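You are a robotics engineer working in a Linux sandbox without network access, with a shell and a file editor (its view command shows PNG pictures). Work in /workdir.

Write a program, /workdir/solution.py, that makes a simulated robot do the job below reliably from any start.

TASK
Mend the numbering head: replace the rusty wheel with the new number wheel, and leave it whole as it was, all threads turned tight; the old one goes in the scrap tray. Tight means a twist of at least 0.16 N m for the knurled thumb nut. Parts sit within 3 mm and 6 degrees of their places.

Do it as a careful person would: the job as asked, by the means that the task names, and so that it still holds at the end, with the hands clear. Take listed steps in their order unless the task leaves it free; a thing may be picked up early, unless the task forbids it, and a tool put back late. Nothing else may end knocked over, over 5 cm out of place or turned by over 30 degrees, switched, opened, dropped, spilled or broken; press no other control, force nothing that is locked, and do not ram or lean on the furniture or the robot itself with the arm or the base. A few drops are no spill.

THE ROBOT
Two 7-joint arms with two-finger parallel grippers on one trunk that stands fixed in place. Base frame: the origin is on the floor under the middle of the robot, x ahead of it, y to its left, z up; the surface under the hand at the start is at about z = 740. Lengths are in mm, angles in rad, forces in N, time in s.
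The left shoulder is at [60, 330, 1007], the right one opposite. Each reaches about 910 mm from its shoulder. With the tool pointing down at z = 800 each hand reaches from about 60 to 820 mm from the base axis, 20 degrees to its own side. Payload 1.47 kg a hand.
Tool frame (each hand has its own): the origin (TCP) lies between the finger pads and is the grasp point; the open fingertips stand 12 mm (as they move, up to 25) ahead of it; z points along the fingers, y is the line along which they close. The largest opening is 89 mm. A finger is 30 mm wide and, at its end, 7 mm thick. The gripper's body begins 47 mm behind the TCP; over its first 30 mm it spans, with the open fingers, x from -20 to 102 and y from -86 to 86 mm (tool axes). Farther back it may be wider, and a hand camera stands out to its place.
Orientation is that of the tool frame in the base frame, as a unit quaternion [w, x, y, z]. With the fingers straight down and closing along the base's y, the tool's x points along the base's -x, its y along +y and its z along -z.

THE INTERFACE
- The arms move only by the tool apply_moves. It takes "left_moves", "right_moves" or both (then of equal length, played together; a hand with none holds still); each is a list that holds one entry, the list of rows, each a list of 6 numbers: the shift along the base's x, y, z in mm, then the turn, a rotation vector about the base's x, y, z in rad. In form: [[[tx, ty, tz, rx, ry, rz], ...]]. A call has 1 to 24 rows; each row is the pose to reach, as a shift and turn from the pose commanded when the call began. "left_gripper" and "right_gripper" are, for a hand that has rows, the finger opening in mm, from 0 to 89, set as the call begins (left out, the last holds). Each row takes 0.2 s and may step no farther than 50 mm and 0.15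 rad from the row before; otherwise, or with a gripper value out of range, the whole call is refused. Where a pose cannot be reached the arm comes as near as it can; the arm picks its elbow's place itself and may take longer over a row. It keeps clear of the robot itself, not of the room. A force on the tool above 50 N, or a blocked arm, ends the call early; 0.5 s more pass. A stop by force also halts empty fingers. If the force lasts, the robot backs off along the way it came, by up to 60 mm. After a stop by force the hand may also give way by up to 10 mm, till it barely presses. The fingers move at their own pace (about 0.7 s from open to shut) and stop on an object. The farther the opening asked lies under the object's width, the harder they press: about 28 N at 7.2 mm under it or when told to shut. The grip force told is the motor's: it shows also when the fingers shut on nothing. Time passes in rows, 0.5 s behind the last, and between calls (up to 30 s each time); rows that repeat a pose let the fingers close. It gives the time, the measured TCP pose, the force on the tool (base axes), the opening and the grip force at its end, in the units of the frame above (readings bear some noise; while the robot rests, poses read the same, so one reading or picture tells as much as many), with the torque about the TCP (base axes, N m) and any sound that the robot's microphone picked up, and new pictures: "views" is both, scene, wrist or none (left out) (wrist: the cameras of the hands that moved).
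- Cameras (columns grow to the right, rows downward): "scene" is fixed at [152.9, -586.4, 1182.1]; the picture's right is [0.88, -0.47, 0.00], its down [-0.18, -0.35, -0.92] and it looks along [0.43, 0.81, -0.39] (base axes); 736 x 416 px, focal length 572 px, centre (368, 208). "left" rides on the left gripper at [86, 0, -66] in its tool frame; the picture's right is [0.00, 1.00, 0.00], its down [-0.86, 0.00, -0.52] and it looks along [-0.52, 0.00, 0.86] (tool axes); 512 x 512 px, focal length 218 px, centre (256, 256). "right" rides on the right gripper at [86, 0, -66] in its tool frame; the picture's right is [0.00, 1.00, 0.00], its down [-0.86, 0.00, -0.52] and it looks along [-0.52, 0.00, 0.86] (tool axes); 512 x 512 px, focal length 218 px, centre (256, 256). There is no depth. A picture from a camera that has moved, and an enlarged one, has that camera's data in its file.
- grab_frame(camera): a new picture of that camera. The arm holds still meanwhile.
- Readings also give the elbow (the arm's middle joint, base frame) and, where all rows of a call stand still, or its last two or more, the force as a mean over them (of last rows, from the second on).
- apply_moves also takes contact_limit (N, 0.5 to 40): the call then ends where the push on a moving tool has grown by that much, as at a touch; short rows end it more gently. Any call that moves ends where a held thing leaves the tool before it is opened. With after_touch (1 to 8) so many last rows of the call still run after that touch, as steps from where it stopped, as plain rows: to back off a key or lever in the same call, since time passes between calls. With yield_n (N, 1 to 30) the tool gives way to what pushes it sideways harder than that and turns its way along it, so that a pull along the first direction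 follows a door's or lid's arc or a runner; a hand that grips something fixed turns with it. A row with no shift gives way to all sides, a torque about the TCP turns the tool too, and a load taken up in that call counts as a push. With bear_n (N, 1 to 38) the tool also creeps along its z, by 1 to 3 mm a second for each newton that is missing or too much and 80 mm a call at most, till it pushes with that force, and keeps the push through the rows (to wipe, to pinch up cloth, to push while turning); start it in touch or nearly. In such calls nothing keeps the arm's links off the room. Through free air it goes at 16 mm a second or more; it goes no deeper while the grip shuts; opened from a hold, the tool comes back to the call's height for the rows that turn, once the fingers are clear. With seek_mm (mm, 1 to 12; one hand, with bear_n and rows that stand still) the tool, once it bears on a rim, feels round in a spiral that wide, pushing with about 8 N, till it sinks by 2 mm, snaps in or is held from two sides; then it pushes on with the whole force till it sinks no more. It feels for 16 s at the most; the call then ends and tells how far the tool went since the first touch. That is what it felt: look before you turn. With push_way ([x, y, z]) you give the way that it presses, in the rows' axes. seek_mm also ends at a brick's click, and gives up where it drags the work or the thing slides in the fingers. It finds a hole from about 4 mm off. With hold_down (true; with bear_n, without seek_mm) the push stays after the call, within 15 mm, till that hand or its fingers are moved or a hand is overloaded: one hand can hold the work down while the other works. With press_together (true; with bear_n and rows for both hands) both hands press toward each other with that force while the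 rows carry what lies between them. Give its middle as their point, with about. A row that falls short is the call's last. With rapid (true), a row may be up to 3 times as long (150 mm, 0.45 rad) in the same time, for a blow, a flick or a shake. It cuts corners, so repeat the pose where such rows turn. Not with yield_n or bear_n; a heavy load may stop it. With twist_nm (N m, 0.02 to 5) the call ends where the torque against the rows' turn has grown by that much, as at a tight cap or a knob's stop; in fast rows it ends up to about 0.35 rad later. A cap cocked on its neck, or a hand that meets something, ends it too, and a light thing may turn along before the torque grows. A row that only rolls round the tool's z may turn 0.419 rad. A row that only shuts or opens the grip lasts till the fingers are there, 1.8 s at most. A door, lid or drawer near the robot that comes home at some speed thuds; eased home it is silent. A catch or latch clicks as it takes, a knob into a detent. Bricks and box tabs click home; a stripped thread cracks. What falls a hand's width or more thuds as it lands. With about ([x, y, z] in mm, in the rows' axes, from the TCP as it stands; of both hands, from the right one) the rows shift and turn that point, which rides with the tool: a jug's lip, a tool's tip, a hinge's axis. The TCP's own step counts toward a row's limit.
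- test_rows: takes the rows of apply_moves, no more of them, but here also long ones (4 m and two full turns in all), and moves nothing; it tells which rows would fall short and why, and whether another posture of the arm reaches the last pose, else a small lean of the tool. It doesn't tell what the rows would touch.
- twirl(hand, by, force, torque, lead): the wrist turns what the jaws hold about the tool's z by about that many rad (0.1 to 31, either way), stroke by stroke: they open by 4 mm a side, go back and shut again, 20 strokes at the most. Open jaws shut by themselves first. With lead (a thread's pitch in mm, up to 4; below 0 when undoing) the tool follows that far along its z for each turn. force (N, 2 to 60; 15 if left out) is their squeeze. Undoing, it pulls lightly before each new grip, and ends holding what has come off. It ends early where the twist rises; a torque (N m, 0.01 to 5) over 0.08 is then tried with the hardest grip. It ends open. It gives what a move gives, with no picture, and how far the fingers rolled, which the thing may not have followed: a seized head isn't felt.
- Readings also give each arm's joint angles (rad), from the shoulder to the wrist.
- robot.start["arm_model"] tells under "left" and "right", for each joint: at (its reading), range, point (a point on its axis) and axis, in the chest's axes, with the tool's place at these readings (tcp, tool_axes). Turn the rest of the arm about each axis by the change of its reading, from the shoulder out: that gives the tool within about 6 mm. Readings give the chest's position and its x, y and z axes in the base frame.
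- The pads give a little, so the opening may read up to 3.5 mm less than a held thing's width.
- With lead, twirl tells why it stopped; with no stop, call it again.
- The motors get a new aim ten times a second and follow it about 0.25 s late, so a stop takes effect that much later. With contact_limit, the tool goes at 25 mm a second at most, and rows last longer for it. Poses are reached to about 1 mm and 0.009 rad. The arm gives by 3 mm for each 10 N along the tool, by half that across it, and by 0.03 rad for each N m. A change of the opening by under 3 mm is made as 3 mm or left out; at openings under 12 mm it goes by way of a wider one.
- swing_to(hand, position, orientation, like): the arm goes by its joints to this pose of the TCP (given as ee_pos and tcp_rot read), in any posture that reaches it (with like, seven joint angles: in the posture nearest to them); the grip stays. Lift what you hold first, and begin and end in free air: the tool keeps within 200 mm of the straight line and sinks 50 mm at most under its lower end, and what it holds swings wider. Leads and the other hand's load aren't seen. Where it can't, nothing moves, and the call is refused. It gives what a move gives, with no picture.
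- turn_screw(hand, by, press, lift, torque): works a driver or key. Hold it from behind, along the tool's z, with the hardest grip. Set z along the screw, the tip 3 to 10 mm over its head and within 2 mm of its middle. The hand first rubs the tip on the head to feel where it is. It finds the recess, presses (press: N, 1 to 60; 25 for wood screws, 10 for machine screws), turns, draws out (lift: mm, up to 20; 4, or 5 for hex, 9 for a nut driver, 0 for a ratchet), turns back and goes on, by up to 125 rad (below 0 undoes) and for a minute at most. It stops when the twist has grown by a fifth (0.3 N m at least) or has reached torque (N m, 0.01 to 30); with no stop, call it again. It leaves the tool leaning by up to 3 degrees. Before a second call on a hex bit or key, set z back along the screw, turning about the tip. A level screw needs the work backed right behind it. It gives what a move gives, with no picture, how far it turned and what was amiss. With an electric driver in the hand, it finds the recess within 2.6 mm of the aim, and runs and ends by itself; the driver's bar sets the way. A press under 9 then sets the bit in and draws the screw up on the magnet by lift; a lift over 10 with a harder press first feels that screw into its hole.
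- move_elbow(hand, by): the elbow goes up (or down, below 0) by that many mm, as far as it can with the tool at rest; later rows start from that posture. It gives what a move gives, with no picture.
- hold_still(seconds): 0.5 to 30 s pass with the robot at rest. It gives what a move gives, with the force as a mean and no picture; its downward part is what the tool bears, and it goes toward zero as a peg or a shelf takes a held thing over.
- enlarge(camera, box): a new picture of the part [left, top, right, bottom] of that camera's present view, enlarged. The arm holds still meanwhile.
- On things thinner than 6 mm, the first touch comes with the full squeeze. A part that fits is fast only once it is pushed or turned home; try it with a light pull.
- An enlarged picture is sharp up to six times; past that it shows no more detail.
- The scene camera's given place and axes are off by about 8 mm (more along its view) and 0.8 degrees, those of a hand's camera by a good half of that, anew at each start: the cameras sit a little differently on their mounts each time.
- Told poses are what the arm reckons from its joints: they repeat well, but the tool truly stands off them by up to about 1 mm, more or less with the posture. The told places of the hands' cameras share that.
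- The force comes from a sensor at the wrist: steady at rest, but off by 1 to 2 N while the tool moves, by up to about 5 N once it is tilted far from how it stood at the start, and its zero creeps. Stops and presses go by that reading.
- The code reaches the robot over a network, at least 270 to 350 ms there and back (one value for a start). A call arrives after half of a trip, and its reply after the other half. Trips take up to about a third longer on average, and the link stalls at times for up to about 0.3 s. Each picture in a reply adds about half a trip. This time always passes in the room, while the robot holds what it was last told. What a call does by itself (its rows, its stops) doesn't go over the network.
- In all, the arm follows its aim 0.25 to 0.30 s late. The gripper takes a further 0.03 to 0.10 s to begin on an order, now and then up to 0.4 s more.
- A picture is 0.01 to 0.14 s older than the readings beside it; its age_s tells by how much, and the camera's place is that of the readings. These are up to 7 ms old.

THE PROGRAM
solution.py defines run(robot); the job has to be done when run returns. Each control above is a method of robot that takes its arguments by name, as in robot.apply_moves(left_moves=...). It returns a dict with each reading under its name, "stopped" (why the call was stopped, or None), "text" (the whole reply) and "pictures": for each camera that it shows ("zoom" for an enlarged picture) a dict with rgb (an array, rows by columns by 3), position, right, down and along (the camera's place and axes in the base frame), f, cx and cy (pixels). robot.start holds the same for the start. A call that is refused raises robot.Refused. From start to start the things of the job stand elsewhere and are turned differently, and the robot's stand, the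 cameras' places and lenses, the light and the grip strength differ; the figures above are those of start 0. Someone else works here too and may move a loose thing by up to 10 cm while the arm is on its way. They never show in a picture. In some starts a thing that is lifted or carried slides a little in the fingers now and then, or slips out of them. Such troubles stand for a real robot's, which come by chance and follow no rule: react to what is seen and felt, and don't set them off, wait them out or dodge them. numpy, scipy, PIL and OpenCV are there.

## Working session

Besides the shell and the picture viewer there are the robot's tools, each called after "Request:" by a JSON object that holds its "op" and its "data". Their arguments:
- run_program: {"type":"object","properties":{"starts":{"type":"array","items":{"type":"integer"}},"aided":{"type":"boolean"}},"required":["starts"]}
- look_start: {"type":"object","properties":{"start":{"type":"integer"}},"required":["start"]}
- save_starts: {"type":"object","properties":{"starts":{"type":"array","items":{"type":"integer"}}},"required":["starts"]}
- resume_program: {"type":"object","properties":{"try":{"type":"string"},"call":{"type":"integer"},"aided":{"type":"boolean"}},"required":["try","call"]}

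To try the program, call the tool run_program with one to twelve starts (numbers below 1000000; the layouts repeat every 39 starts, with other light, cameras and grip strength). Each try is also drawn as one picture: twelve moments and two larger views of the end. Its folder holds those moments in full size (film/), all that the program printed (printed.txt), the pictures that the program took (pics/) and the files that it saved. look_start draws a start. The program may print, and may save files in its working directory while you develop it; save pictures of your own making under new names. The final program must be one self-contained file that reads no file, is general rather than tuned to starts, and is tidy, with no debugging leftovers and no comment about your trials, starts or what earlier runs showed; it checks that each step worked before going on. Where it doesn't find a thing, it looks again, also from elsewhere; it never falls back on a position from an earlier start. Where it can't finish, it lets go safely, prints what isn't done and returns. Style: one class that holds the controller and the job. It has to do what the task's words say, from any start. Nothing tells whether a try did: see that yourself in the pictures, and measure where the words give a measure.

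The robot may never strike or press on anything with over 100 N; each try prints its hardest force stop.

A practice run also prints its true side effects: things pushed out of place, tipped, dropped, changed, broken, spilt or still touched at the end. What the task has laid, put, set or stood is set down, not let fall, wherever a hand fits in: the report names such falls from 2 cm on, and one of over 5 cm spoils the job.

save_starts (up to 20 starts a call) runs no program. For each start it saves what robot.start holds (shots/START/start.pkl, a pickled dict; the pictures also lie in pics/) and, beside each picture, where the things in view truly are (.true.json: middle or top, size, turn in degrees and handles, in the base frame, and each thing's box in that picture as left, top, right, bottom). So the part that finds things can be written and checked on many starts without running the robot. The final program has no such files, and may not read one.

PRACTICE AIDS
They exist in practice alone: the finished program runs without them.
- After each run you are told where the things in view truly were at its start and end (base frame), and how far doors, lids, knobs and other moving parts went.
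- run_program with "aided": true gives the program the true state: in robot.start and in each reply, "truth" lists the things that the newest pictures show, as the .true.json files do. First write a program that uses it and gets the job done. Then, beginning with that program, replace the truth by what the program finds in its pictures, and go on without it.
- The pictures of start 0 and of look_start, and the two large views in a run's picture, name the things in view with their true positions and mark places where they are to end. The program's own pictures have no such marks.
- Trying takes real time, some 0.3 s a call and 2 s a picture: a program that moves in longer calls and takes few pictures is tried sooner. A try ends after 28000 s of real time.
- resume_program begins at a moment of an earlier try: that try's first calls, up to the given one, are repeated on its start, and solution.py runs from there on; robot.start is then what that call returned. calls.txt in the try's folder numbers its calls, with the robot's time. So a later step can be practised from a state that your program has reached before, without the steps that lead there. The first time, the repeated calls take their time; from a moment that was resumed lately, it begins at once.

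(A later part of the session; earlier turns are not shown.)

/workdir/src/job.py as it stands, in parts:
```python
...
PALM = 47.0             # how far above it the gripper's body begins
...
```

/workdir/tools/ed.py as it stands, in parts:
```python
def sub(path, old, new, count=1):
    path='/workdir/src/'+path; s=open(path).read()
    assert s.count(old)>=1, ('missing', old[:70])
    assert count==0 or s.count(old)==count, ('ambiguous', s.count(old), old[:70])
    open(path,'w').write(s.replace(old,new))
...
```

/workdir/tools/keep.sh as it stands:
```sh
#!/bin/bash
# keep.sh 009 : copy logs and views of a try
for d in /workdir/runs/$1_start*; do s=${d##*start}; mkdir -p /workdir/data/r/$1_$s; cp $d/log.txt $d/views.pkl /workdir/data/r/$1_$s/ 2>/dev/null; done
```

```bash
cd /workdir && sed -n 800,1178p src/job.py; cat src/exp6.py
```

```text
                return hand
            self.travel(hand, hover, self.span(part, grasp) + PLAY)
            self.descend(hand, part, hover, 5)
            view = self.look_at(hand, part.kind, part.pose, 14)
            enough = 0.72 if norm(tilt_of(part.pose)) < 0.1 else 0.58
            shape, found = identify(view, part.kind, part.pose, 15, ON_TABLE, enough)
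            if found is not None:
                part.shape = shape
                self.note(part, found)
                self.read(part, view)
                part.pose = self.settled(part.pose)
            elif not (part.dropped and self.is_hidden(hand, part)):
                self.blocked.append(grasp)
                raise InterruptedError(f"the {part.name} is no longer where it was seen")
            looks.append(hover)
        raise InterruptedError(f"no grasp suits the {part.name}")

    def draw_off(self, hand):
        """Lifts the held part off the shaft, giving way where it binds."""
        part = hand.part
        for _ in range(4):
            if self.go(hand, raised(hand.aim, max(SHAFT_TIP + 5 - self.height(part), 1)),
                       contact_limit=12):
                part.on_shaft = False
                self.rise(hand)
                return
            self.go(hand, pose(GIVE * self.force(hand)) @ hand.aim)
        self.let_go(hand, WIDE_PLAY)
        raise InterruptedError(f"the {part.name} sticks on the shaft")

    def take_off(self, part):
        """Takes the topmost part off the shaft, with the palm clear of the shaft's tip."""
        hand = self.worker

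        def cost(at):
            x, _, z = carry(inv(at) @ self.head.pose, SHAFT_TIP * UP)
            if x < 28 and z > PALM - 2:
                return math.inf
            skew = max(abs(yaw_of(inv(self.head.pose) @ at)) - 0.6 * DIGIT_ANGLE, 0)
            return (200 * (skew + norm(tilt_of(at))) + apart(at, self.middle(part))
                    + self.strain(hand, raised(at, 20)) + 0.4 * abs(self.wrist_turn(hand, at)))

        if part.kind is NUT and apart(part.pose, self.head.pose) < 4:
            self.unscrew(hand, part)
        else:
            if norm(tilt_of(part.pose)) < 0.1:
                part.pose = level(part.pose, part.pose[2, 3])
            grasp = min(self.grasps(part), key=cost)
            self.travel(hand, grasp, self.span(part, grasp) + WIDE_PLAY)
            self.go(hand, at_height(grasp, self.table + SHAFT_TIP + 28))
            self.grip(hand, part, grasp)
        self.draw_off(hand)
        return hand

    def set_down(self, hand, at):
        """Lowers the held part, from a hand pose, till it stands; False if it met something."""
        part, there = hand.part, at @ hand.grip
        at = raised(at, self.ground_under(there) - outline(part.shape, there)[:, 2].min())
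        self.travel(hand, at)
        self.go(hand, raised(at, 32), step=30)
        if not 1 < self.lower(hand, raised(at, -6), 6) < 11:
            self.rise(hand)
            return False
        self.let_go(hand, PLAY)
        part.pose = level(part.pose, self.ground_under(part.pose))
        self.rise(hand)
        return True

    def park(self, hand, wanted=None):
        """Sets the held part on a free spot that the hand which needs it next reaches too."""
        part = hand.part
        for _ in range(3):
            self.see_held(hand)
            spot = self.free_spot(part, (hand, wanted or self.worker))
            part.spots.append(spot)
            turned = self.with_wrist(hand, spot, np.clip(self.wrist(hand, hand.aim), -2.6, 2.6))
            at = turned @ pose(yaw=yaw_of(hand.grip)) @ inv(hand.grip)
            lean = tilt_of(at) * SAFE_LEAN / max(norm(tilt_of(at)), SAFE_LEAN)
            if self.set_down(hand, pose(at[:3, 3], yaw_of(at), lean)):
                return True
        raise RuntimeError(f"there is no room for the {part.name}")

    def tip_over(self, hand, part, edge, beyond):
        """Grips a part anew, to so far beyond an edge of its foot, and tips it over that edge."""
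        grasp = edge @ leaning((FINGER_WIDTH * math.cos(MOST_LEAN) - beyond, 0, 1.3), MOST_LEAN)
        tipped = edge @ pose(tilt=(0, -math.pi / 2, 0)) @ inv(edge) @ grasp
        self.let_go(hand, 0.9 * part.kind.width)
        self.go(hand, raised(hand.aim, 5))
        self.go(hand, raised(grasp, 6))
        self.grip(hand, part, grasp)
        self.go(hand, raised(grasp, 18))
        self.go(hand, raised(tipped, 18))
        self.lower(hand, raised(tipped, beyond - 3), 5)

    def stand_up(self, hand):
        """Turns a part that had fallen over the right way up, by quarter turns on the table."""
        part, shape = hand.part, hand.part.shape
        if not self.is_square(part, hand.grip):
            self.park(hand, hand)
            return
        at = raised(self.turning_place(hand), -hand.grip[2, 3])
        self.travel(hand, at)
        if self.is_twisted(hand):
            self.cross(hand, raised(at, 200))
            self.swing(hand, hand.aim)
            self.cross(hand, at)
        self.see_held(hand)
        if self.lower(hand, raised(at, -6), 6) > 15:
            raise InterruptedError(f"there is no room to turn the {part.name} over")
        edge = level(part.pose, self.table) @ pose(yaw=-yaw_of(hand.grip))
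        edge = edge @ pose((shape.box[0], 0, 0))
        if shape.quarters == 2:
            self.tip_over(hand, part, edge, -1.3)
            part.shape, edge = part.kind.fallen[1], edge @ pose((-shape.box[3], 0, 0))
        self.tip_over(hand, part, edge, 3.0)
        self.let_go(hand, PLAY)
        part.shape, part.pose = part.kind, edge @ pose((-part.kind.box[1], 0, 0))
        self.go(hand, raised(hand.aim, 40))
        self.go(hand, raised(part.pose, TRAVEL_HEIGHT))

    def tray_pose(self, part, hands):
        """A hand and a pose that set a wheel in the tray, and the cost of that."""
        places = [self.tray.pose @ pose((x, y, TRAY_FLOOR + part.kind.grip_height), yaw)
                  for x, y in product((-20, -10, 0, 10, 20), (-12, 0, 12))
                  for yaw in np.arange(12) * math.tau / 12]
        return self.best_pose(part, [
            (hand, at @ pose(tilt=(0, lean, 0)),
             10 * (hand is not self.worker) + 0.1 * apart(at, self.tray.pose) - 60 * lean)
            for hand, at, lean in product(hands, places, (0, -0.2, -0.4))])

    def in_tray(self, part):
        """Whether a part is within the tray's walls and touches its floor."""
        lowest = outline(part.shape, part.pose)[:, 2].min() - self.table
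        return self.depth_in(self.tray, part.pose) > 6 and lowest < TRAY_FLOOR + 11

    def scrap(self, hand):
        """Sets the held wheel down in the tray, or within reach of the hand that can."""
        part = hand.part
        for _ in range(4):
            wanted, at, cost = self.tray_pose(part, self.hands)
            if cost == math.inf:
                raise RuntimeError("the scrap tray is out of reach")
            if wanted is not hand:
                _, at, own = self.tray_pose(part, [hand])
                if hand is self.worker or own > cost + 20:
                    self.park(hand, wanted)
                    return False
            before = self.tray.pose
            self.travel(hand, raised(at, TRAVEL_HEIGHT))
            self.search(self.tray, hand)
            if apart(self.tray.pose, before) > 12:
                continue
            self.see_held(hand)
            if self.set_down(hand, self.tray_pose(part, [hand])[1]):
                self.search(self.tray, hand)
                self.search(part, hand)
                return self.in_tray(part)
        return False

    # ------------------------------------------------------------ putting parts on the shaft

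    def move_part(self, hand, moves, **options):
        """Runs moves, given as poses in base axes, about the held part's origin."""
        pivot = pose((hand.aim @ hand.grip)[:3, 3])
        return self.play(hand, [row_between(hand.aim, pivot @ move @ inv(pivot) @ hand.aim)
                                for move in moves], **options)

    def wobble(self, hand, push):
        """Rocks the part round, so that its bore's low side hooks over the edge it rests on."""
        moves = []
        for share in np.arange(1, 21) / 20:
            swell = min(1, 4 * math.sin(math.pi * share))
            way = carry(pose(yaw=2 * math.tau * share), [swell, 0, 0])
            moves.append(pose(-push * way - 1.5 * UP, tilt=0.05 * np.cross(UP, way)))
        self.move_part(hand, moves)

    def slide_on(self, hand, foot, enough):
        """Pushes the held part down the shaft toward a height, till it is near enough."""
        part = hand.part
        for push in (2.5, 2.5, 3.5, 4.5, None):
            self.go(hand, raised(hand.aim, foot - 4 - self.height(part)), contact_limit=7)
            if self.height(part) < foot + enough:
                return
            if push:
                self.wobble(hand, push)
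        self.draw_off(hand)
        raise InterruptedError(f"the {part.name} doesn't go down the shaft")

    def mount(self, hand):
        """Puts the held part in its place in the head; True once it is seen to sit right."""
        part = hand.part

        def held_well():
            return self.see_held(hand) and part.oriented and self.is_square(part, hand.grip)

        def seated():
            seat = raised(self.head.pose, part.seat)
            if part.kind is NUT:
                seat = self.stroke_start(hand, part.seat, -1) @ pose(
                    -NUT.grip_height * UP, yaw_of(hand.grip))
            return seat @ inv(hand.grip)

        if not (hand is self.worker and held_well()):
            self.park(hand)
            return False
        self.travel(hand, seated())
        self.see_head(hand)
        turned = self.see_turned(hand)
        if turned:
            self.park(hand)
            self.bring(turned, self.mount)
        if turned or not held_well():
            return False
        self.go(hand, raised(seated(), SHAFT_TIP + 5 - part.seat))
        part.on_shaft = True
        if part.kind is NUT:
            self.start_thread(hand)
            self.screw_down(hand, part)
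        else:
            self.slide_on(hand, max(part.seat, SHAFT_TIP - PALM - part.kind.grip_height), 5)
            self.let_go(hand, WIDE_PLAY)
        if not self.see_on_shaft(part):
            return False
        off = row_between(raised(self.head.pose, part.seat), part.pose)
        return abs(off[2]) < 1.5 and norm(off[3:5]) < 0.06 and (
            part.kind is NUT or abs(off[5]) < 0.055)

    # ------------------------------------------------------------ the nut

    def stroke_start(self, hand, foot, way):
        """The pose that grips the nut with room for a stroke; way is 1 to undo, -1 to tighten."""
        return self.with_wrist(hand, raised(self.head.pose, foot + NUT.grip_height),
                               -way * hand.side * STROKE / 2)

    def roll(self, hand, angle, lead=0.0, step=ROLL_STEP, opening=None, **options):
        """Rolls the hand about its axis, after its fingers have moved; False at a stop."""
        turns = np.linspace(0, angle, math.ceil(abs(angle) / step - 1e-6) + 1)
        axis = hand.aim[:3, 2]
        return self.play(hand, [[0, 0, lead * turn, *turn * axis] for turn in turns], opening,
                         **options)

    def wind_back(self, hand, nut, way):
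        """Lets the nut go and turns back for the next stroke."""
        hand.part = None
        start = self.stroke_start(hand, self.height(nut), way)
        self.roll(hand, self.wrist_turn(hand, start), opening=NUT.width + PLAY)
        if norm(row_between(hand.aim, start) * [1, 1, 1, 60, 60, 10]) > 0.7:
            self.go(hand, start)

    def is_loose(self, hand):
        """Pulls lightly at the gripped nut: True if it comes along."""
        rest = at_height(hand.aim, self.where(hand)[2, 3])
        self.play(hand, [row_between(hand.aim, raised(rest, 2.8))] * 2)
        if self.where(hand)[2, 3] > rest[2, 3] + 1.3:
            return True
        self.go(hand, rest)
        return False

    def unscrew(self, hand, nut):
        """Turns the nut, stroke by stroke, till it is off its thread, and keeps hold of it."""
        start = self.stroke_start(hand, self.height(nut), 1)
        self.travel(hand, start, NUT.width + WIDE_PLAY)
        self.grip(hand, nut, start)
        for stroke in range(16):
            self.roll(hand, STROKE, THREAD_LEAD)
            if self.is_loose(hand):
                self.thread = self.thread or stroke * STROKE
                return
            self.wind_back(hand, nut, 1)
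            self.wait(hand, 0)
            self.hold(hand, nut)
        raise RuntimeError("the nut doesn't come off")

    def start_thread(self, hand):
        """Sets the nut on the shaft and turns it about its own axis till the thread has it."""
        self.slide_on(hand, SHAFT_TIP - 5, 2.5)
        for press in (1.2, 0):
            moves = [pose((THREAD_LEAD * turn - press) * UP, turn)
                     for turn in np.linspace(0, -STROKE / 2, 21)]
            if not self.move_part(hand, moves, twist_nm=0.14):
                self.let_go(hand, WIDE_PLAY)
                raise InterruptedError("the nut binds at the start of its thread")
        if self.is_loose(hand):
            self.draw_off(hand)
            raise InterruptedError("the nut hasn't found its thread")

    def screw_down(self, hand, nut):
        """Runs the nut down its thread, slowly toward the end, and tightens it."""
        quick = 0.88 * self.thread - STROKE
        for _ in range(16):
            nut.pose = at_height(nut.pose, self.table + max(self.height(nut), nut.seat))
            self.wind_back(hand, nut, -1)
            self.wait(hand, 0)
            self.hold(hand, nut)
            left, free = STROKE, True
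            while free and left > 0.1:
                most, step = (quick, ROLL_STEP) if quick > 1 else (1.38, 0.06)
                angle = min(left, most)
                free = self.roll(hand, -angle, THREAD_LEAD, step, twist_nm=0.1)
                left, quick = left - angle, quick - angle
            if not free and self.tighten(hand, nut):
                return
        raise RuntimeError("the nut doesn't get tight")

    def tighten(self, hand, nut):
        """Grips the nut anew and twists it in small steps; True if it stood the twist."""
        hand.part = None
        back = 0.8 if hand.side * self.wrist(hand, hand.aim) < 1.5 else 0
        self.roll(hand, back, opening=NUT.width + PLAY)
        self.wait(hand, rows=4)
        idle, most = self.twist(hand), 0.0
        self.wait(hand, 0)
        self.hold(hand, nut)
        for _ in range(22):
            self.play(hand, [[0, 0, 0, 0, 0, -0.035]] * 4)
            most = max(most, self.twist(hand) - idle)
            if most >= TWIST_AIM:
                break
        self.let_go(hand, WIDE_PLAY)
        return most >= TWIST_TIGHT

    # ------------------------------------------------------------ the job

    def bring(self, part, deliver):
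        """Takes a part and delivers it, again and again till that has worked."""
        trouble = f"the {part.name} doesn't end up in its place"
        for _ in range(16):
            try:
                wanted = self.tray_pose(part, self.hands)[0] if part.kind is RUSTY else self.worker
                hand = next((hand for hand in self.hands if hand.part is part), None)
                if hand is None:
                    self.find(part, wanted)
                    if part.kind is RUSTY and self.in_tray(part):
                        return
                    hand = self.take_off(part) if part.on_shaft else self.pick_up(part, wanted)
                if part.shape.quarters and part.kind is not RUSTY:
                    self.stand_up(hand)
                elif deliver(hand):
                    return
            except InterruptedError as setback:
                trouble = str(setback)
        raise RuntimeError(trouble)

    def mend(self):
        self.survey()
        self.calibrate()
        self.feel_height()
        *above, rusty = self.list_parts()
        stages = ([(part, self.park) for part in above], [(rusty, self.scrap)],
                  [(self.new, self.mount)], [(part, self.mount) for part in reversed(above)])
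        for stage in stages:
            for part, deliver in stage:
                self.bring(part, deliver)
            self.to_do.pop(0)

    def withdraw(self, hand):
        """Leaves what the hand holds on the shaft or on the table, and goes aside."""
        if hand.part and hand.part.on_shaft:
            self.let_go(hand, WIDE_PLAY)
        elif hand.part:
            self.park(hand)
        self.rest(hand)

    def run(self):
        troubles = (RuntimeError, InterruptedError, self.robot.Refused)
        try:
            self.mend()
            print("The head is mended and its nut is tight; the rusty wheel is in the scrap tray.")
        except troubles as trouble:
            print(f"Stopped: {trouble}. Not done: {'; '.join(self.to_do)}.")
        for hand in self.hands * 2:
            try:
                self.withdraw(hand)
            except troubles as trouble:
                print(f"While the {hand.name} hand was being cleared: {trouble}.")


def run(robot):
    Mender(robot).run()

class Exp(Dev):
    """turns lower wheels once the rusty one is off"""
    def yaws(s): return [(round(t['centre'][2]),round((t['yaw']+90-math.degrees(yaw_of(s.head.pose))+180)%360-180)) for t in s.robot.grab_frame(camera=s.worker.name).get('truth',[]) if 'number wheel' in t['name']]
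    def bring(s,part,deliver):
        if part is s.new and not hasattr(s,'did'):
            s.did=1; h=s.worker; mode=int(s.head.pose[0,3]/10)%2
            at=s.head.pose@pose(yaw=DIGIT_ANGLE/2)@(leaning((-4,0,STACK_FOOT+2),-0.5) if mode else pose((0,0,56+25.5)))
            s.travel(h,at,55.4); s.lower(h,at); s.wait(h,0)
            s.play(h,[row_between(h.aim,s.head.pose@pose(yaw=-t)@inv(s.head.pose)@h.aim) for t in np.linspace(0,.15 if mode else DIGIT_ANGLE,12)])
            s.wait(h,55.4); s.rise(h); print(mode,s.yaws())
        return super().bring(part,deliver)
Dev=Exp
```

```bash
cd /workdir && cat tools/ed.py && python3 - <<'E'
import sys; sys.path.insert(0,'tools')
from ed import sub
sub('job.py','if x < 28 and z > PALM - 2:','if x < 28 and z > PALM - 3:')
E
python3 tools/build.py dev exp6 && grep -n "PALM" solution.py
```

```text
def sub(path, old, new, count=1):
    path='/workdir/src/'+path; s=open(path).read()
    assert s.count(old)>=1, ('missing', old[:70])
    assert count==0 or s.count(old)==count, ('ambiguous', s.count(old), old[:70])
    open(path,'w').write(s.replace(old,new))
def between(path, start, end, new):
    path='/workdir/src/'+path; s=open(path).read()
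    assert s.count(start)==1, ('start', s.count(start), start)
    a=s.index(start); b=s.index(end,a+1)
    open(path,'w').write(s[:a]+new+s[b:])
38:PALM = 47.0             # how far above it the gripper's body begins
245:    body = [*product(range(-24, 25, 16), range(-80, 81, 20), [PALM]),
1372:            if x < 28 and z > PALM - 3:
1555:            self.slide_on(hand, max(part.seat, SHAFT_TIP - PALM - part.kind.grip_height), 5)
```

Request:
{"op": "run_program", "data": {"starts": [0,1,2,3,4,5], "aided": true}}

```text
start 0: the program ran to its end; ended at 777 s after 391 calls; force stops 0; side effects: none; picture: runs/039_start0/film.png
truly, at the start (base frame, mm): numbering head stand middle [483.0, 87.0, 796.0], turned -43.0 degrees; number wheel middle [478.0, 81.0, 778.0], turned -43.0 degrees; number wheel middle [478.0, 81.0, 790.0], turned -43.0 degrees; number wheel middle [478.0, 81.0, 802.0], turned -43.0 degrees; new number wheel middle [629.0, -140.0, 746.0], turned 157.0 degrees; number wheel middle [478.0, 81.0, 826.0], turned -43.0 degrees; end plate middle [488.0, 92.0, 836.0], turned -43.0 degrees; knurled thumb nut middle [478.0, 81.0, 849.0], turned -43.0 degrees; rusty wheel middle [478.0, 81.0, 814.0], turned -43.0 degrees; scrap top [618.0, 239.0, 744.0], turned -81.0 degrees; scrap tray middle [618.0, 239.0, 751.0], turned -81.0 degrees
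truly, at the end (base frame, mm): numbering head stand middle [483.0, 87.0, 796.0], turned -43.0 degrees; number wheel middle [477.0, 81.0, 778.0], turned -52.0 degrees; number wheel middle [413.0, 368.0, 746.0], turned -6.0 degrees; number wheel middle [381.0, -5.0, 746.0], turned -58.0 degrees; new number wheel middle [664.0, 385.0, 746.0], turned -7.0 degrees; number wheel middle [508.0, 340.0, 746.0], turned -11.0 degrees; end plate middle [432.0, 252.0, 744.0], turned -28.0 degrees; knurled thumb nut middle [448.0, -71.0, 748.0], turned 2.0 degrees; rusty wheel middle [621.0, 241.0, 750.0], turned -98.0 degrees; scrap top [618.0, 239.0, 744.0], turned -81.0 degrees; scrap tray middle [618.0, 239.0, 751.0], turned -81.0 degrees
1 [(778, -9), (790, -9), (802, -9), (746, -160), (746, 32)]
Stopped: the hand met something on its way to the number wheel. Not done: fit the new wheel; put the head together and tighten the nut.
352s number wheel slipped; 404s number wheel slipped; 431s number wheel slipped; 455s number wheel slipped; 512s MET number wheel; 530s MET number wheel; 547s MET number wheel; 565s MET number wheel; 583s MET number wheel; 601s MET number wheel; 618s MET numbe

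start 1: the program ran to its end; ended at 729 s after 361 calls; force stops 0; side effects: none; picture: runs/039_start1/film.png
truly, at the start (base frame, mm): numbering head stand middle [594.0, -23.0, 796.0], turned -75.0 degrees; number wheel middle [587.0, -25.0, 778.0], turned -75.0 degrees; number wheel middle [587.0, -25.0, 790.0], turned -75.0 degrees; number wheel middle [587.0, -25.0, 802.0], turned -75.0 degrees; new number wheel middle [546.0, -281.0, 746.0], turned -21.0 degrees; number wheel middle [587.0, -25.0, 826.0], turned -75.0 degrees; end plate middle [601.0, -21.0, 836.0], turned -75.0 degrees; knurled thumb nut middle [587.0, -25.0, 849.0], turned -75.0 degrees; rusty wheel middle [587.0, -25.0, 814.0], turned -75.0 degrees; scrap top [737.0, 205.0, 744.0], turned -102.0 degrees; scrap tray middle [737.0, 205.0, 751.0], turned -102.0 degrees
truly, at the end (base frame, mm): numbering head stand middle [594.0, -23.0, 796.0], turned -75.0 degrees; number wheel middle [587.0, -25.0, 778.0], turned -75.0 degrees; number wheel middle [587.0, -25.0, 790.0], turned -75.0 degrees; number wheel middle [587.0, -25.0, 802.0], turned -75.0 degrees; new number wheel middle [587.0, -25.0, 814.0], turned -75.0 degrees; number wheel middle [587.0, -25.0, 826.0], turned -75.0 degrees; end plate middle [601.0, -22.0, 836.0], turned -75.0 degrees; knurled thumb nut middle [587.0, -25.0, 849.0], turned -72.0 degrees; rusty wheel middle [739.0, 204.0, 750.0], turned -52.0 degrees; scrap top [737.0, 205.0, 744.0], turned -102.0 degrees
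0 [(778, 0), (790, 0), (802, -36), (746, 54), (746, 1)]
The head is mended and its nut is tight; the rusty wheel is in the scrap tray.
436s new wheel GONE

start 2: the program ran to its end; ended at 705 s after 355 calls; force stops 0; side effects: none; picture: runs/039_start2/film.png
truly, at the start (base frame, mm): numbering head stand middle [650.0, -163.0, 796.0], turned -132.0 degrees; number wheel middle [644.0, -158.0, 778.0], turned -132.0 degrees; number wheel middle [644.0, -158.0, 790.0], turned -132.0 degrees; number wheel middle [644.0, -158.0, 802.0], turned -132.0 degrees; new number wheel middle [642.0, -334.0, 746.0], turned 40.0 degrees; number wheel middle [644.0, -158.0, 826.0], turned -132.0 degrees; end plate middle [655.0, -168.0, 836.0], turned -132.0 degrees; knurled thumb nut middle [644.0, -158.0, 849.0], turned -132.0 degrees; rusty wheel middle [644.0, -158.0, 814.0], turned -132.0 degrees; scrap top [627.0, 41.0, 744.0], turned -80.0 degrees; scrap tray middle [627.0, 41.0, 751.0], turned -80.0 degrees
truly, at the end (base frame, mm): numbering head stand middle [650.0, -163.0, 796.0], turned -132.0 degrees; number wheel middle [644.0, -158.0, 778.0], turned -132.0 degrees; number wheel middle [644.0, -158.0, 790.0], turned -132.0 degrees; number wheel middle [644.0, -157.0, 802.0], turned -131.0 degrees; new number wheel middle [644.0, -158.0, 814.0], turned -132.0 degrees; number wheel middle [644.0, -158.0, 826.0], turned -132.0 degrees; end plate middle [655.0, -168.0, 836.0], turned -132.0 degrees; knurled thumb nut middle [644.0, -158.0, 849.0], turned -47.0 degrees; rusty wheel middle [629.0, 40.0, 750.0], turned -98.0 degrees; scrap top [627.0, 41.0, 744.0], turned -80.0 degrees
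0 [(778, 0), (790, 0), (802, -36), (746, 172), (746, 4)]
The head is mended and its nut is tight; the rusty wheel is in the scrap tray.
418s new wheel GONE

start 3: the program ran to its end; ended at 613 s after 315 calls; force stops 0; side effects: none; picture: runs/039_start3/film.png
truly, at the start (base frame, mm): numbering head stand middle [574.0, -139.0, 796.0], turned -124.0 degrees; number wheel middle [567.0, -135.0, 778.0], turned -124.0 degrees; number wheel middle [567.0, -135.0, 790.0], turned -124.0 degrees; number wheel middle [567.0, -135.0, 802.0], turned -124.0 degrees; new number wheel middle [618.0, -388.0, 746.0], turned -147.0 degrees; number wheel middle [567.0, -135.0, 826.0], turned -124.0 degrees; end plate middle [580.0, -143.0, 836.0], turned -124.0 degrees; knurled thumb nut middle [567.0, -135.0, 849.0], turned -124.0 degrees; rusty wheel middle [567.0, -135.0, 814.0], turned -124.0 degrees; scrap top [635.0, 99.0, 744.0], turned -76.0 degrees; scrap tray middle [635.0, 99.0, 751.0], turned -76.0 degrees
truly, at the end (base frame, mm): numbering head stand middle [574.0, -139.0, 796.0], turned -124.0 degrees; number wheel middle [567.0, -135.0, 778.0], turned -124.0 degrees; number wheel middle [567.0, -135.0, 790.0], turned -124.0 degrees; number wheel middle [568.0, -135.0, 802.0], turned -124.0 degrees; new number wheel middle [567.0, -135.0, 814.0], turned -123.0 degrees; number wheel middle [568.0, -135.0, 826.0], turned -124.0 degrees; end plate middle [580.0, -143.0, 836.0], turned -124.0 degrees; knurled thumb nut middle [567.0, -135.0, 849.0], turned -36.0 degrees; rusty wheel middle [626.0, 99.0, 750.0], turned -93.0 degrees; scrap top [635.0, 99.0, 744.0], turned -76.0 degrees
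0 [(778, 0), (790, 0), (802, -35), (746, -23), (746, 16)]
The head is mended and its nut is tight; the rusty wheel is in the scrap tray.
349s new wheel GONE

start 4: the program ran to its end; ended at 821 s after 426 calls; force stops 0; side effects: none; picture: runs/039_start4/film.png
truly, at the start (base frame, mm): numbering head stand middle [647.0, 1.0, 796.0], turned -122.0 degrees; number wheel middle [640.0, 5.0, 778.0], turned -122.0 degrees; number wheel middle [640.0, 5.0, 790.0], turned -122.0 degrees; number wheel middle [640.0, 5.0, 802.0], turned -122.0 degrees; new number wheel middle [663.0, -140.0, 746.0], turned -168.0 degrees; number wheel middle [640.0, 5.0, 826.0], turned -122.0 degrees; end plate middle [653.0, -3.0, 836.0], turned -122.0 degrees; knurled thumb nut middle [640.0, 5.0, 849.0], turned -122.0 degrees; rusty wheel middle [640.0, 5.0, 814.0], turned -122.0 degrees; scrap top [628.0, 210.0, 744.0], turned -93.0 degrees; scrap tray middle [628.0, 210.0, 751.0], turned -93.0 degrees
truly, at the end (base frame, mm): numbering head stand middle [647.0, 1.0, 796.0], turned -122.0 degrees; number wheel middle [640.0, 5.0, 778.0], turned -122.0 degrees; number wheel middle [640.0, 6.0, 790.0], turned -122.0 degrees; number wheel middle [640.0, 6.0, 802.0], turned -122.0 degrees; new number wheel middle [640.0, 5.0, 814.0], turned -122.0 degrees; number wheel middle [640.0, 5.0, 826.0], turned -122.0 degrees; end plate middle [653.0, -2.0, 836.0], turned -122.0 degrees; knurled thumb nut middle [640.0, 5.0, 849.0], turned -20.0 degrees; rusty wheel middle [632.0, 212.0, 750.0], turned -155.0 degrees; scrap top [628.0, 210.0, 744.0], turned -93.0 degrees
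1 [(778, -8), (790, -8), (802, -8), (746, -46), (746, 7)]
The head is mended and its nut is tight; the rusty wheel is in the scrap tray.

start 5: the program ran to its end; ended at 955 s after 477 calls; force stops 0; side effects: none; picture: runs/039_start5/film.png
truly, at the start (base frame, mm): numbering head stand middle [641.0, -214.0, 796.0], turned -90.0 degrees; number wheel middle [633.0, -214.0, 778.0], turned -90.0 degrees; number wheel middle [633.0, -214.0, 790.0], turned -90.0 degrees; number wheel middle [633.0, -214.0, 802.0], turned -90.0 degrees; new number wheel middle [575.0, 86.0, 746.0], turned -134.0 degrees; number wheel middle [633.0, -214.0, 826.0], turned -90.0 degrees; end plate middle [648.0, -214.0, 836.0], turned -90.0 degrees; knurled thumb nut middle [633.0, -214.0, 849.0], turned -90.0 degrees; rusty wheel middle [633.0, -214.0, 814.0], turned -90.0 degrees; scrap top [668.0, 238.0, 744.0], turned -99.0 degrees; scrap tray middle [668.0, 238.0, 751.0], turned -99.0 degrees
truly, at the end (base frame, mm): numbering head stand middle [641.0, -214.0, 796.0], turned -90.0 degrees; number wheel middle [633.0, -214.0, 778.0], turned -89.0 degrees; number wheel middle [633.0, -214.0, 790.0], turned -90.0 degrees; number wheel middle [633.0, -214.0, 802.0], turned -90.0 degrees; new number wheel middle [633.0, -213.0, 814.0], turned -90.0 degrees; number wheel middle [633.0, -214.0, 826.0], turned -90.0 degrees; end plate middle [648.0, -213.0, 836.0], turned -90.0 degrees; knurled thumb nut middle [633.0, -214.0, 849.0], turned -18.0 degrees; rusty wheel middle [670.0, 238.0, 750.0], turned -88.0 degrees; scrap top [668.0, 238.0, 744.0], turned -99.0 degrees
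1 [(778, -8), (790, -8), (802, -8), (746, -44), (746, -24)]
The head is mended and its nut is tight; the rusty wheel is in the scrap tray.
202s number wheel slipped; 276s rusty wheel GONE
```

```bash
cd /workdir && tools/keep.sh 039 >/dev/null; ls data/r/039_0; cat src/dev.py; grep -n "slipped\|MET\|EXC\|Interrupted" data/r/039_0/log.txt | cut -c1-200 | head -30
```

```text
log.txt
views.pkl


# ================= dev hooks =================
import time as _time, pickle as _pickle, os as _os, sys as _sys, traceback as _tb
_T0=_time.time(); _D=Record(log=None,n=0,me=None,Q=[],calls=0,faces=[],views=[],events=[])
np.set_printoptions(suppress=True,linewidth=250,precision=1)
def _sh(T):
    if T is None: return 'None'
    t=np.degrees(tilt_of(T)); return '[%.1f %.1f %.1f y%.1f t%.1f,%.1f]'%(*T[:3,3],math.degrees(yaw_of(T)),t[0],t[1])
def _log(*a): print(*a,file=_D.log)
def _stack():
    return '>'.join(f.name for f in _tb.extract_stack() if hasattr(Mender,f.name) and f.name not in('run','mend','bring','play','go','look','travel','take'))
_agree0,_best0,_read0=agreement,best_fit,read_wheel
for _k in ('WHEEL','RUSTY','NUT'): globals()[_k+'2'],globals()[_k+'1']=globals()[_k].fallen
def agreement(*a):
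    r=_agree0(*a); _D.Q.append(r); return r
def best_fit(view,kind,guesses,slack,enough=.6):
    _D.Q=[]; r=_best0(view,kind,guesses,slack,enough); name=[k for k,v in globals().items() if v is kind][0]
    _log(f'    FIT p{view.n} {name} q{max(_D.Q):.2f} n{len(_D.Q)} {_sh(r)}'); _D.views[view.n]['fits'].append((name,guesses,slack,r,max(_D.Q))); return r
def read_wheel(view,wheel):
    r=_read0(view,wheel); _log('    READ',None if r is None else round(yaw_of(inv(wheel)@r)/DIGIT_ANGLE),_sh(r)); _D.views[view.n]['read']=(wheel,r); return r
class _Spy:
    def __init__(s,r): s.r=r; s.start=r.start; s.Refused=r.Refused; s.last=None
    def __getattr__(s,k):
        def f(**kw):
            _D.calls+=1; s.last=getattr(s.r,k)(**kw); return s.last
        return f
class Dev(Mender):
    def play(s,hand,rows,opening=None,**o):
        try: return super().play(hand,rows,opening,**o)
        except InterruptedError as e: _log('  !!',e); raise
        finally:
            r=s.reading; n=hand.name; st=r['stopped'] or ''
            ex=[l[:110] for l in r['text'].split('\n') if not l.startswith(('clock','left_','right_','chest','left j','right j','stopped','truth'))]
            if 'views' in o: ex=[t['yaw'] for t in r.get('truth',[]) if 'nut' in t['name']]
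            st='CONTACT' if "row's line" in st else st[8:120]
            _log(f"{_D.calls} {r['clock']:.0f}s {n[0]} {_stack()} {_sh(s.where(hand))} aim{row_between(s.where(hand),hand.aim)[:3]} F{s.force(hand)} M{s.twist(hand)} o{s.opening(hand)} j{r[n+'_joint angles'][2]:.1f},{r[n+'_joint angles'][3]:.1f},{r[n+'_joint angles'][6]:.2f}",st,*ex)
    def look(s,hand,point=None,radius=None):
        v=super().look(hand,point,radius); v.n=len(_D.views); tr=s.robot.last.get('truth')
        cv2.imwrite(f'v{v.n:03d}.jpg',v.rgb[...,::-1].astype(np.uint8),[cv2.IMWRITE_JPEG_QUALITY,96,cv2.IMWRITE_JPEG_SAMPLING_FACTOR,cv2.IMWRITE_JPEG_SAMPLING_FACTOR_444])
        _D.views.append(dict(jpg=open(f'v{v.n:03d}.jpg','rb').read(),camera=v.camera,tint=v.tint,f=v.f,centre=v.centre,truth=tr,fits=[],stack=_stack(),hand=s.where(hand))); _os.remove(f'v{v.n:03d}.jpg')
        near=[(t['name'][:9],t['centre'],t['yaw'],t['tilt']) for t in tr or [] if point is not None and 'centre' in t and 'head' not in _stack() and norm(np.array(t['centre'])-point)<14]
        _log(f'{_D.calls}   LOOK p{v.n} {hand.name[0]} {_stack()}',*near); return v
    def find(s,part,wanted):
        _log('== FIND',part.name,'real %.0f'%(_time.time()-_T0)); s.dump(); return s.wrap('find',part,wanted)
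    def take_off(s,*a): return s.wrap('take_off',*a)
    def pick_up(s,*a): return s.wrap('pick_up',*a)
    def best_pose(s,part,c,**k):
        r=super().best_pose(part,c,**k); _log('    BEST',r[0].name[0],_sh(r[1]),'%.1f'%r[2]); return r
    def event(s,e):
        if not getattr(e,'told',0): _log('== SETBACK',e); _D.events.append(f"{s.reading['clock']:.0f}s {e}")
        if isinstance(e,Exception): e.told=1
    def wrap(s,name,*a):
        try: r=getattr(super(),name)(*a); _log('==',name,getattr(r,'name',r)); return r
        except InterruptedError as e: s.event(e); raise
    def swing(s,h,g): r=super().swing(h,g); _log('== SWING',r,h.name,s.reading['clock'],s.reading[h.name+'_joint angles'],s.reading['stopped']); return r
    def park(s,*a): return s.wrap('park',*a)
    def stand_up(s,h): s.event(f'UP{h.part.shape.quarters}'); return s.wrap('stand_up',h)
    def scrap(s,*a): return s.wrap('scrap',*a)
    def mount(s,*a): return s.wrap('mount',*a)
    def reconcile(s,shots):
        r=super().reconcile(shots); _log('== CAL',r,len(shots),s.worker.name,[_sh(h.fix) for h in s.hands],_sh(s.head.pose)); return r
    def feel_height(s): super().feel_height(); _log('== TABLE %.2f'%s.table)
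    def dump(s): _pickle.dump(dict(views=_D.views,bare=s.bare),open('views.pkl','wb'))
def run(robot):
    _D.log=open('log.txt','w',buffering=1); m=Dev(_Spy(robot))
    try: m.run()
    except BaseException: _log(_tb.format_exc()); raise
    finally:
        m.dump(); _log('real %.0f'%(_time.time()-_T0))
        if _D.events: print('; '.join(e.replace('the ','').replace(' from fingers','').replace('hand met something on its way to','MET').replace('is no longer where it was seen','GONE')[:34] for e in _D.events)[:260])
260:  !! the number wheel slipped from the fingers
262:== SETBACK the number wheel slipped from the fingers
310:  !! the number wheel slipped from the fingers
312:== SETBACK the number wheel slipped from the fingers
342:  !! the number wheel slipped from the fingers
344:== SETBACK the number wheel slipped from the fingers
365:  !! the number wheel slipped from the fingers
367:== SETBACK the number wheel slipped from the fingers
```

```bash
cd /workdir && sed -n 250,440p data/r/039_0/log.txt | grep -v "cross\|rise\|LOOK" | cut -c1-190
```

```text
    FIT p42 STAND q1.00 n1 [478.0 81.7 739.8 y46.8 t0.1,-0.0]
    FIT p43 WHEEL q0.81 n315 [477.5 81.5 796.4 y38.2 t-0.1,0.0]
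    READ 0 [477.5 81.5 796.4 y38.2 t-0.1,0.0]
== find None
180 342s l mount>mount>take_off>take_off [477.4 81.7 880.0 y56.1 t-0.1,-0.1] aim[ 0.1 -0.2  0. ] F[-0.3 -0.1  0.2] M-0.01 o56.0 j0.7,2.1,-1.51 
181 345s l mount>mount>take_off>take_off>grip>descend>lower [477.0 82.2 821.7 y56.1 t-0.1,-0.1] aim[ 0.5 -0.7  0.2] F[-0.5 -0.4 -0.1] M-0.01 o56.0 j0.6,2.2,-1.43 
182 347s l mount>mount>take_off>take_off>grip>wait [477.7 81.7 822.3 y56.1 t-0.1,-0.1] aim[-0.2 -0.2 -0.4] F[-0.1 -0.9  0.1] M-0.01 o40.4 j0.6,2.2,-1.43 
184 352s l mount>mount>take_off>take_off>draw_off>wait [477.7 81.7 879.9 y56.1 t-0.1,-0.1] aim[-0.2  0.   0. ] F[-0.3 -0.3  0. ] M-0.01 o55.6 j0.7,2.1,-1.51 
  !! the number wheel slipped from the fingers
184 352s l mount>mount>take_off>take_off>draw_off [477.7 81.7 879.9 y56.1 t-0.1,-0.1] aim[-0.2  0.   0. ] F[-0.3 -0.3  0. ] M-0.01 o55.6 j0.7,2.1,-1.51 
== SETBACK the number wheel slipped from the fingers
== FIND number wheel real 706
    FIT p44 STAND q1.00 n1 [477.8 81.5 739.8 y46.7 t0.1,-0.0]
    FIT p45 WHEEL q0.84 n315 [477.5 81.5 796.2 y37.8 t0.2,-0.2]
    READ 0 [477.5 81.5 796.2 y37.8 t0.2,-0.2]
== find None
190 360s l mount>mount>take_off>take_off [477.2 81.2 879.8 y55.8 t-0.1,-0.1] aim[0.3 0.2 0.1] F[-0.2 -0.8  0.5] M-0.01 o55.6 j0.7,2.1,-1.52 
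191 363s l mount>mount>take_off>take_off>grip>descend>lower [476.6 81.3 821.9 y55.9 t-0.1,-0.1] aim[ 0.8  0.1 -0.2] F[ 0.  -0.5  0. ] M0.0 o55.6 j0.6,2.2,-1.44 
192 365s l mount>mount>take_off>take_off>grip>wait [476.9 81.2 822.3 y55.9 t-0.2,-0.1] aim[ 0.5  0.2 -0.6] F[-0.1 -0.5  0.1] M-0.01 o40.4 j0.6,2.2,-1.44 
193 368s l mount>mount>take_off>take_off>draw_off [477.1 81.2 883.1 y55.9 t-0.2,-0.1] aim[ 0.3  0.2 -0.4] F[ 0.  -0.5 -0.8] M-0.01 o40.4 j0.7,2.1,-1.52 
== take_off left
    FIT p46 WHEEL q0.91 n42 [477.7 82.4 879.2 y37.7 t0.3,-0.0]
    READ 0 [477.7 82.4 879.2 y37.7 t0.3,-0.0]
    FIT p47 STAND q1.00 n1 [477.7 81.4 739.7 y46.7 t0.1,-0.0]
    FIT p48 WHEEL q0.83 n21 [477.4 81.6 783.8 y37.9 t0.1,-0.2]
    READ 0 [477.4 81.6 783.8 y37.9 t0.1,-0.2]
    FIT p49 WHEEL q0.90 n42 [476.9 80.9 878.3 y46.9 t-0.3,0.3]
    READ 0 [476.9 80.9 878.3 y46.9 t-0.3,0.3]
201 378s l mount>mount>mount>mount>park>park>set_down [380.2 -4.3 799.2 y49.5 t-0.3,0.0] aim[-0.3 -0.1 -0.5] F[-0.1 -0.4 -0.3] M-0.01 o40.4 j0.7,2.3,-1.23 
202 381s l mount>mount>mount>mount>park>park>set_down>lower [381.0 -4.8 765.9 y49.5 t-0.3,0.0] aim[-1.1  0.4  0. ] F[-0.2 -0.5  0.5] M-0.02 o40.4 j0.6,2.3,-1.17 CONTACT
203 382s l mount>mount>mount>mount>park>park>set_down>let_go>wait [379.9 -4.3 765.8 y49.5 t-0.1,-0.0] aim[-0.  -0.1  0.1] F[-0.2 -0.2  0.1] M-0.01 o52.0 j0.6,2.3,-1.17 
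== park True
== FIND number wheel real 751
    FIT p50 STAND q0.99 n1 [477.9 81.4 739.9 y46.7 t0.1,-0.1]
    FIT p51 WHEEL q0.85 n378 [477.3 81.4 784.5 y38.0 t0.1,-0.0]
    READ 0 [477.3 81.4 784.5 y38.0 t0.1,-0.0]
== find None
209 394s l mount>mount>mount>mount>take_off>take_off [477.4 80.7 880.0 y55.8 t0.3,0.0] aim[-0.1  0.6  0. ] F[ 0.1 -0.6  0.2] M-0.01 o56.0 j0.6,2.1,-1.52 
210 398s l mount>mount>mount>mount>take_off>take_off>grip>descend>lower [477.1 81.4 809.2 y55.8 t0.1,0.1] aim[0.2 0.  0.5] F[ 0.  -0.5  0.1] M0.0 o56.0 j0.6,2.2,-1.43 
211 400s l mount>mount>mount>mount>take_off>take_off>grip>wait [477.4 81.2 809.5 y55.8 t0.2,-0.1] aim[-0.1  0.2  0.2] F[ 0.3 -0.5  0.4] M-0.01 o40.4 j0.6,2.2,-1.43 
213 404s l mount>mount>mount>mount>take_off>take_off>draw_off>wait [477.7 81.0 842.6 y55.8 t0.1,-0.4] aim[-0.3  0.  -0.3] F[ 0.  -0.6  0.2] M-0.01 o55.2 j0.6,2.1,-1.47 
  !! the number wheel slipped from the fingers
213 404s l mount>mount>mount>mount>take_off>take_off>draw_off [477.7 81.0 842.6 y55.8 t0.1,-0.4] aim[-0.3  0.  -0.3] F[ 0.  -0.6  0.2] M-0.01 o55.2 j0.6,2.1,-1.47 
== SETBACK the number wheel slipped from the fingers
== FIND number wheel real 773
    FIT p52 STAND q1.00 n1 [477.6 81.4 739.8 y46.6 t0.1,-0.0]
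    FIT p53 WHEEL q0.82 n378 [477.6 81.0 784.2 y37.8 t0.2,-0.0]
    READ 0 [477.6 81.0 784.2 y37.8 t0.2,-0.0]
== find None
219 412s l mount>mount>mount>mount>take_off>take_off [477.2 80.5 880.3 y56.1 t0.1,-0.2] aim[ 0.4  0.4 -0.2] F[-0.3 -0.8  0.2] M-0.01 o55.2 j0.6,2.1,-1.51 
220 416s l mount>mount>mount>mount>take_off>take_off>grip>descend>lower [476.8 80.9 809.4 y55.7 t0.1,-0.1] aim[0.8 0.1 0.2] F[-0.8 -0.6  0.2] M0.0 o55.2 j0.6,2.2,-1.43 
221 418s l mount>mount>mount>mount>take_off>take_off>grip>wait [477.1 80.6 809.2 y55.7 t0.2,-0.0] aim[0.5 0.4 0.4] F[ 0.1 -0.7  0.5] M-0.01 o40.4 j0.6,2.2,-1.43 
222 422s l mount>mount>mount>mount>take_off>take_off>draw_off [477.4 80.7 882.5 y55.7 t0.2,-0.0] aim[ 0.1  0.3 -0.1] F[-0.2 -0.6 -0.7] M-0.02 o40.4 j0.6,2.1,-1.52 
== take_off left
    FIT p54 WHEEL q0.91 n42 [477.6 81.6 880.0 y37.8 t0.1,-0.2]
    READ 0 [477.6 81.6 880.0 y37.8 t0.1,-0.2]
    FIT p55 STAND q0.99 n1 [477.5 81.4 739.9 y46.6 t0.1,-0.0]
    FIT p56 WHEEL q0.82 n21 [477.1 81.5 772.1 y37.8 t0.2,-0.1]
    READ 0 [477.1 81.5 772.1 y37.8 t0.2,-0.1]
    FIT p57 WHEEL q0.90 n42 [477.3 81.8 879.1 y46.6 t0.1,-0.2]
    READ 0 [477.3 81.8 879.1 y46.6 t0.1,-0.2]
  !! the number wheel slipped from the fingers
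== SETBACK the number wheel slipped from the fingers
== FIND number wheel real 807
    BEST l [423.4 444.6 765.5 y112.9 t0.0,0.0] 0.0
    FIT p59 WHEEL q0.87 n42 [423.8 438.6 739.8 y-13.7 t0.0,-0.0]
    FIT p59 WHEEL2 q0.63 n42 None
    FIT p59 WHEEL1 q0.29 n98 None
== find None
    BEST l [423.8 438.6 765.5 y112.3 t0.0,0.0] 0.0
235 446s l mount>mount>mount>mount>pick_up>pick_up>descend>lower [423.8 438.5 785.2 y112.2 t0.1,-0.2] aim[0.  0.1 0.2] F[-0.1 -0.9  0.6] M0.0 o51.6 j0.1,2.6,-1.46 
    FIT p60 WHEEL q1.00 n6 [423.7 438.7 739.8 y94.2 t0.1,-0.1]
    READ 0 [423.7 438.7 739.8 y94.2 t0.1,-0.1]
    BEST l [423.7 438.7 765.5 y112.2 t0.0,0.0] 0.0
237 448s l mount>mount>mount>mount>pick_up>pick_up [423.9 438.5 785.5 y112.2 t0.1,-0.2] aim[-0.2  0.2  0. ] F[ 0.1 -0.7  0.6] M-0.01 o51.6 j0.1,2.6,-1.46 
238 449s l mount>mount>mount>mount>pick_up>pick_up>grip>descend>lower [423.4 438.7 765.4 y112.2 t0.1,-0.2] aim[ 0.3 -0.   0.1] F[-0.4 -0.8  0.5] M-0.01 o51.6 j0.1,2.6,-1.45 
239 451s l mount>mount>mount>mount>pick_up>pick_up>grip>wait [423.5 438.7 765.6 y112.2 t0.1,-0.2] aim[ 0.2 -0.  -0.1] F[ 0.1 -0.7  0.3] M-0.01 o40.4 j0.1,2.6,-1.45 
  !! the number wheel slipped from the fingers
== SETBACK the number wheel slipped from the fingers
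== FIND number wheel real 831
    BEST l [423.4 438.2 765.5 y112.2 t0.0,0.0] 0.0
    FIT p62 WHEEL q0.88 n42 [429.6 442.4 739.9 y-14.2 t0.0,-0.1]
    FIT p62 WHEEL2 q0.62 n42 None
    FIT p62 WHEEL1 q0.35 n98 None
== find None
    BEST l [429.6 442.4 765.5 y111.8 t0.0,0.0] 0.0
247 470s l mount>mount>mount>mount>pick_up>pick_up>descend>lower [429.5 442.4 785.9 y111.6 t-0.0,0.2] aim[ 0.1  0.  -0.3] F[-0.2 -0.6  0.9] M0.0 o51.2 j0.1,2.5,-1.48 
    FIT p63 WHEEL q1.00 n6 [429.6 442.1 739.6 y93.8 t0.0,-0.1]
    READ 0 [429.6 442.1 739.6 y93.8 t0.0,-0.1]
    BEST l [429.6 442.1 765.5 y111.8 t0.0,0.0] 0.0
249 471s l mount>mount>mount>mount>pick_up>pick_up [429.5 442.3 786.0 y111.6 t-0.1,0.1] aim[ 0.1 -0.2 -0.5] F[-0.3 -0.6  0.7] M-0.01 o51.2 j0.1,2.5,-1.48 
250 473s l mount>mount>mount>mount>pick_up>pick_up>grip>descend>lower [429.6 441.6 765.5 y111.6 t-0.0,0.2] aim[-0.   0.4  0. ] F[-0.2 -0.4  0.5] M0.0 o51.2 j0.1,2.6,-1.46 
251 475s l mount>mount>mount>mount>pick_up>pick_up>grip>wait [429.5 441.5 765.7 y111.6 t-0.1,0.1] aim[ 0.1  0.5 -0.2] F[-0.3 -0.6  0.3] M-0.01 o40.4 j0.1,2.6,-1.46 
== pick_up left
    FIT p64 WHEEL q0.93 n42 [429.3 442.5 879.8 y93.6 t0.1,0.1]
    READ 0 [429.3 442.5 879.8 y93.6 t0.1,0.1]
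    FIT p65 STAND q1.00 n1 [477.4 81.4 739.8 y46.6 t0.1,-0.0]
    FIT p66 WHEEL q0.83 n21 [477.0 81.6 772.0 y37.8 t0.2,-0.1]
    READ 0 [477.0 81.6 772.0 y37.8 t0.2,-0.1]
    FIT p67 WHEEL q0.91 n42 [477.8 82.2 878.8 y46.5 t-0.0,-0.3]
    READ 0 [477.8 82.2 878.8 y46.5 t-0.0,-0.3]
259 488s l mount>mount>mount>mount>mount>mount>park>park>set_down [412.9 366.7 798.6 y101.4 t-0.0,0.2] aim[-0.6  0.9 -0.1] F[-0.5 -0.6 -0.4] M-0.01 o40.4 j0.2,2.7,-1.49 
260 491s l mount>mount>mount>mount>mount>mount>park>park>set_down>lower [412.9 367.2 765.6 y101.4 t-0.3,-0.0] aim[-0.7  0.4  0. ] F[-0.9 -0.3  0.4] M-0.01 o40.4 j0.2,2.7,-1.46 CONTACT
261 493s l mount>mount>mount>mount>mount>mount>park>park>set_down>let_go>wait [412.1 367.6 765.7 y101.4 t-0.3,-0.0] aim[ 0.1  0.  -0.1] F[-0.2 -0.3  0.6] M-0.01 o52.0 j0.2,2.7,-1.47 
== park True
== FIND number wheel real 887
    FIT p68 STAND q0.99 n1 [477.6 81.6 740.0 y46.6 t0.1,-0.0]
    FIT p69 WHEEL q0.80 n441 [477.1 81.6 772.3 y73.8 t0.2,-0.1]
    READ 0 [477.1 81.6 772.3 y37.8 t0.2,-0.1]
== find None
267 507s l mount>mount>mount>mount>mount>mount>take_off>take_off [479.1 85.7 880.0 y56.0 t-26.1,17.7] aim[ 0.3 -0.5  0. ] F[-0.7 -0.3  1. ] M0.0 o56.0 j0.6,2.0,-2.07 
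268 511s l mount>mount>mount>mount>mount>mount>take_off>take_off>grip>descend>lower [479.8 85.2 810.0 y56.0 t-26.0,17.5] aim[-0.3 -0.1 -0. ] F[-1.3  0.2  1.8] M0.02 o56.0 j0.5,2.1,-2.12 CONT
269 512s l mount>mount>mount>mount>mount>mount>take_off>take_off>grip>descend>lower [480.3 85.2 809.8 y56.1 t-26.0,17.3] aim[-0.8 -0.1 -0. ] F[-0.9  0.1  1. ] M0.02 o56.0 j0.5,2.1,-2.12 CONT
== SETBACK the hand met something on its way to the number wheel
== FIND number wheel real 908
    FIT p70 STAND q0.99 n1 [477.5 81.4 739.8 y46.6 t0.1,-0.0]
    FIT p71 WHEEL q0.84 n441 [477.1 81.5 772.2 y73.7 t0.2,-0.1]
    READ 0 [477.1 81.5 772.2 y37.7 t0.2,-0.1]
== find None
275 525s l mount>mount>mount>mount>mount>mount>take_off>take_off [478.5 85.1 879.2 y56.0 t-26.1,17.8] aim[ 0.9 -0.1  0.6] F[-0.8 -0.3  0.9] M0.01 o56.0 j0.6,2.0,-2.08 
276 529s l mount>mount>mount>mount>mount>mount>take_off>take_off>grip>descend>lower [479.5 85.3 810.1 y56.1 t-26.0,17.5] aim[-0.  -0.3 -0. ] F[-0.9 -0.4  1.2] M0.0 o56.0 j0.5,2.1,-2.12 CONTA
277 530s l mount>mount>mount>mount>mount>mount>take_off>take_off>grip>descend>lower [479.8 85.3 810.0 y56.1 t-26.0,17.3] aim[-0.3 -0.3 -0. ] F[-0.9 -0.3  1. ] M0.0 o56.0 j0.5,2.1,-2.12 CONTA
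== SETBACK the hand met something on its way to the number wheel
== FIND number wheel real 931
    FIT p72 STAND q1.00 n1 [477.6 81.3 739.8 y46.6 t0.1,-0.0]
```

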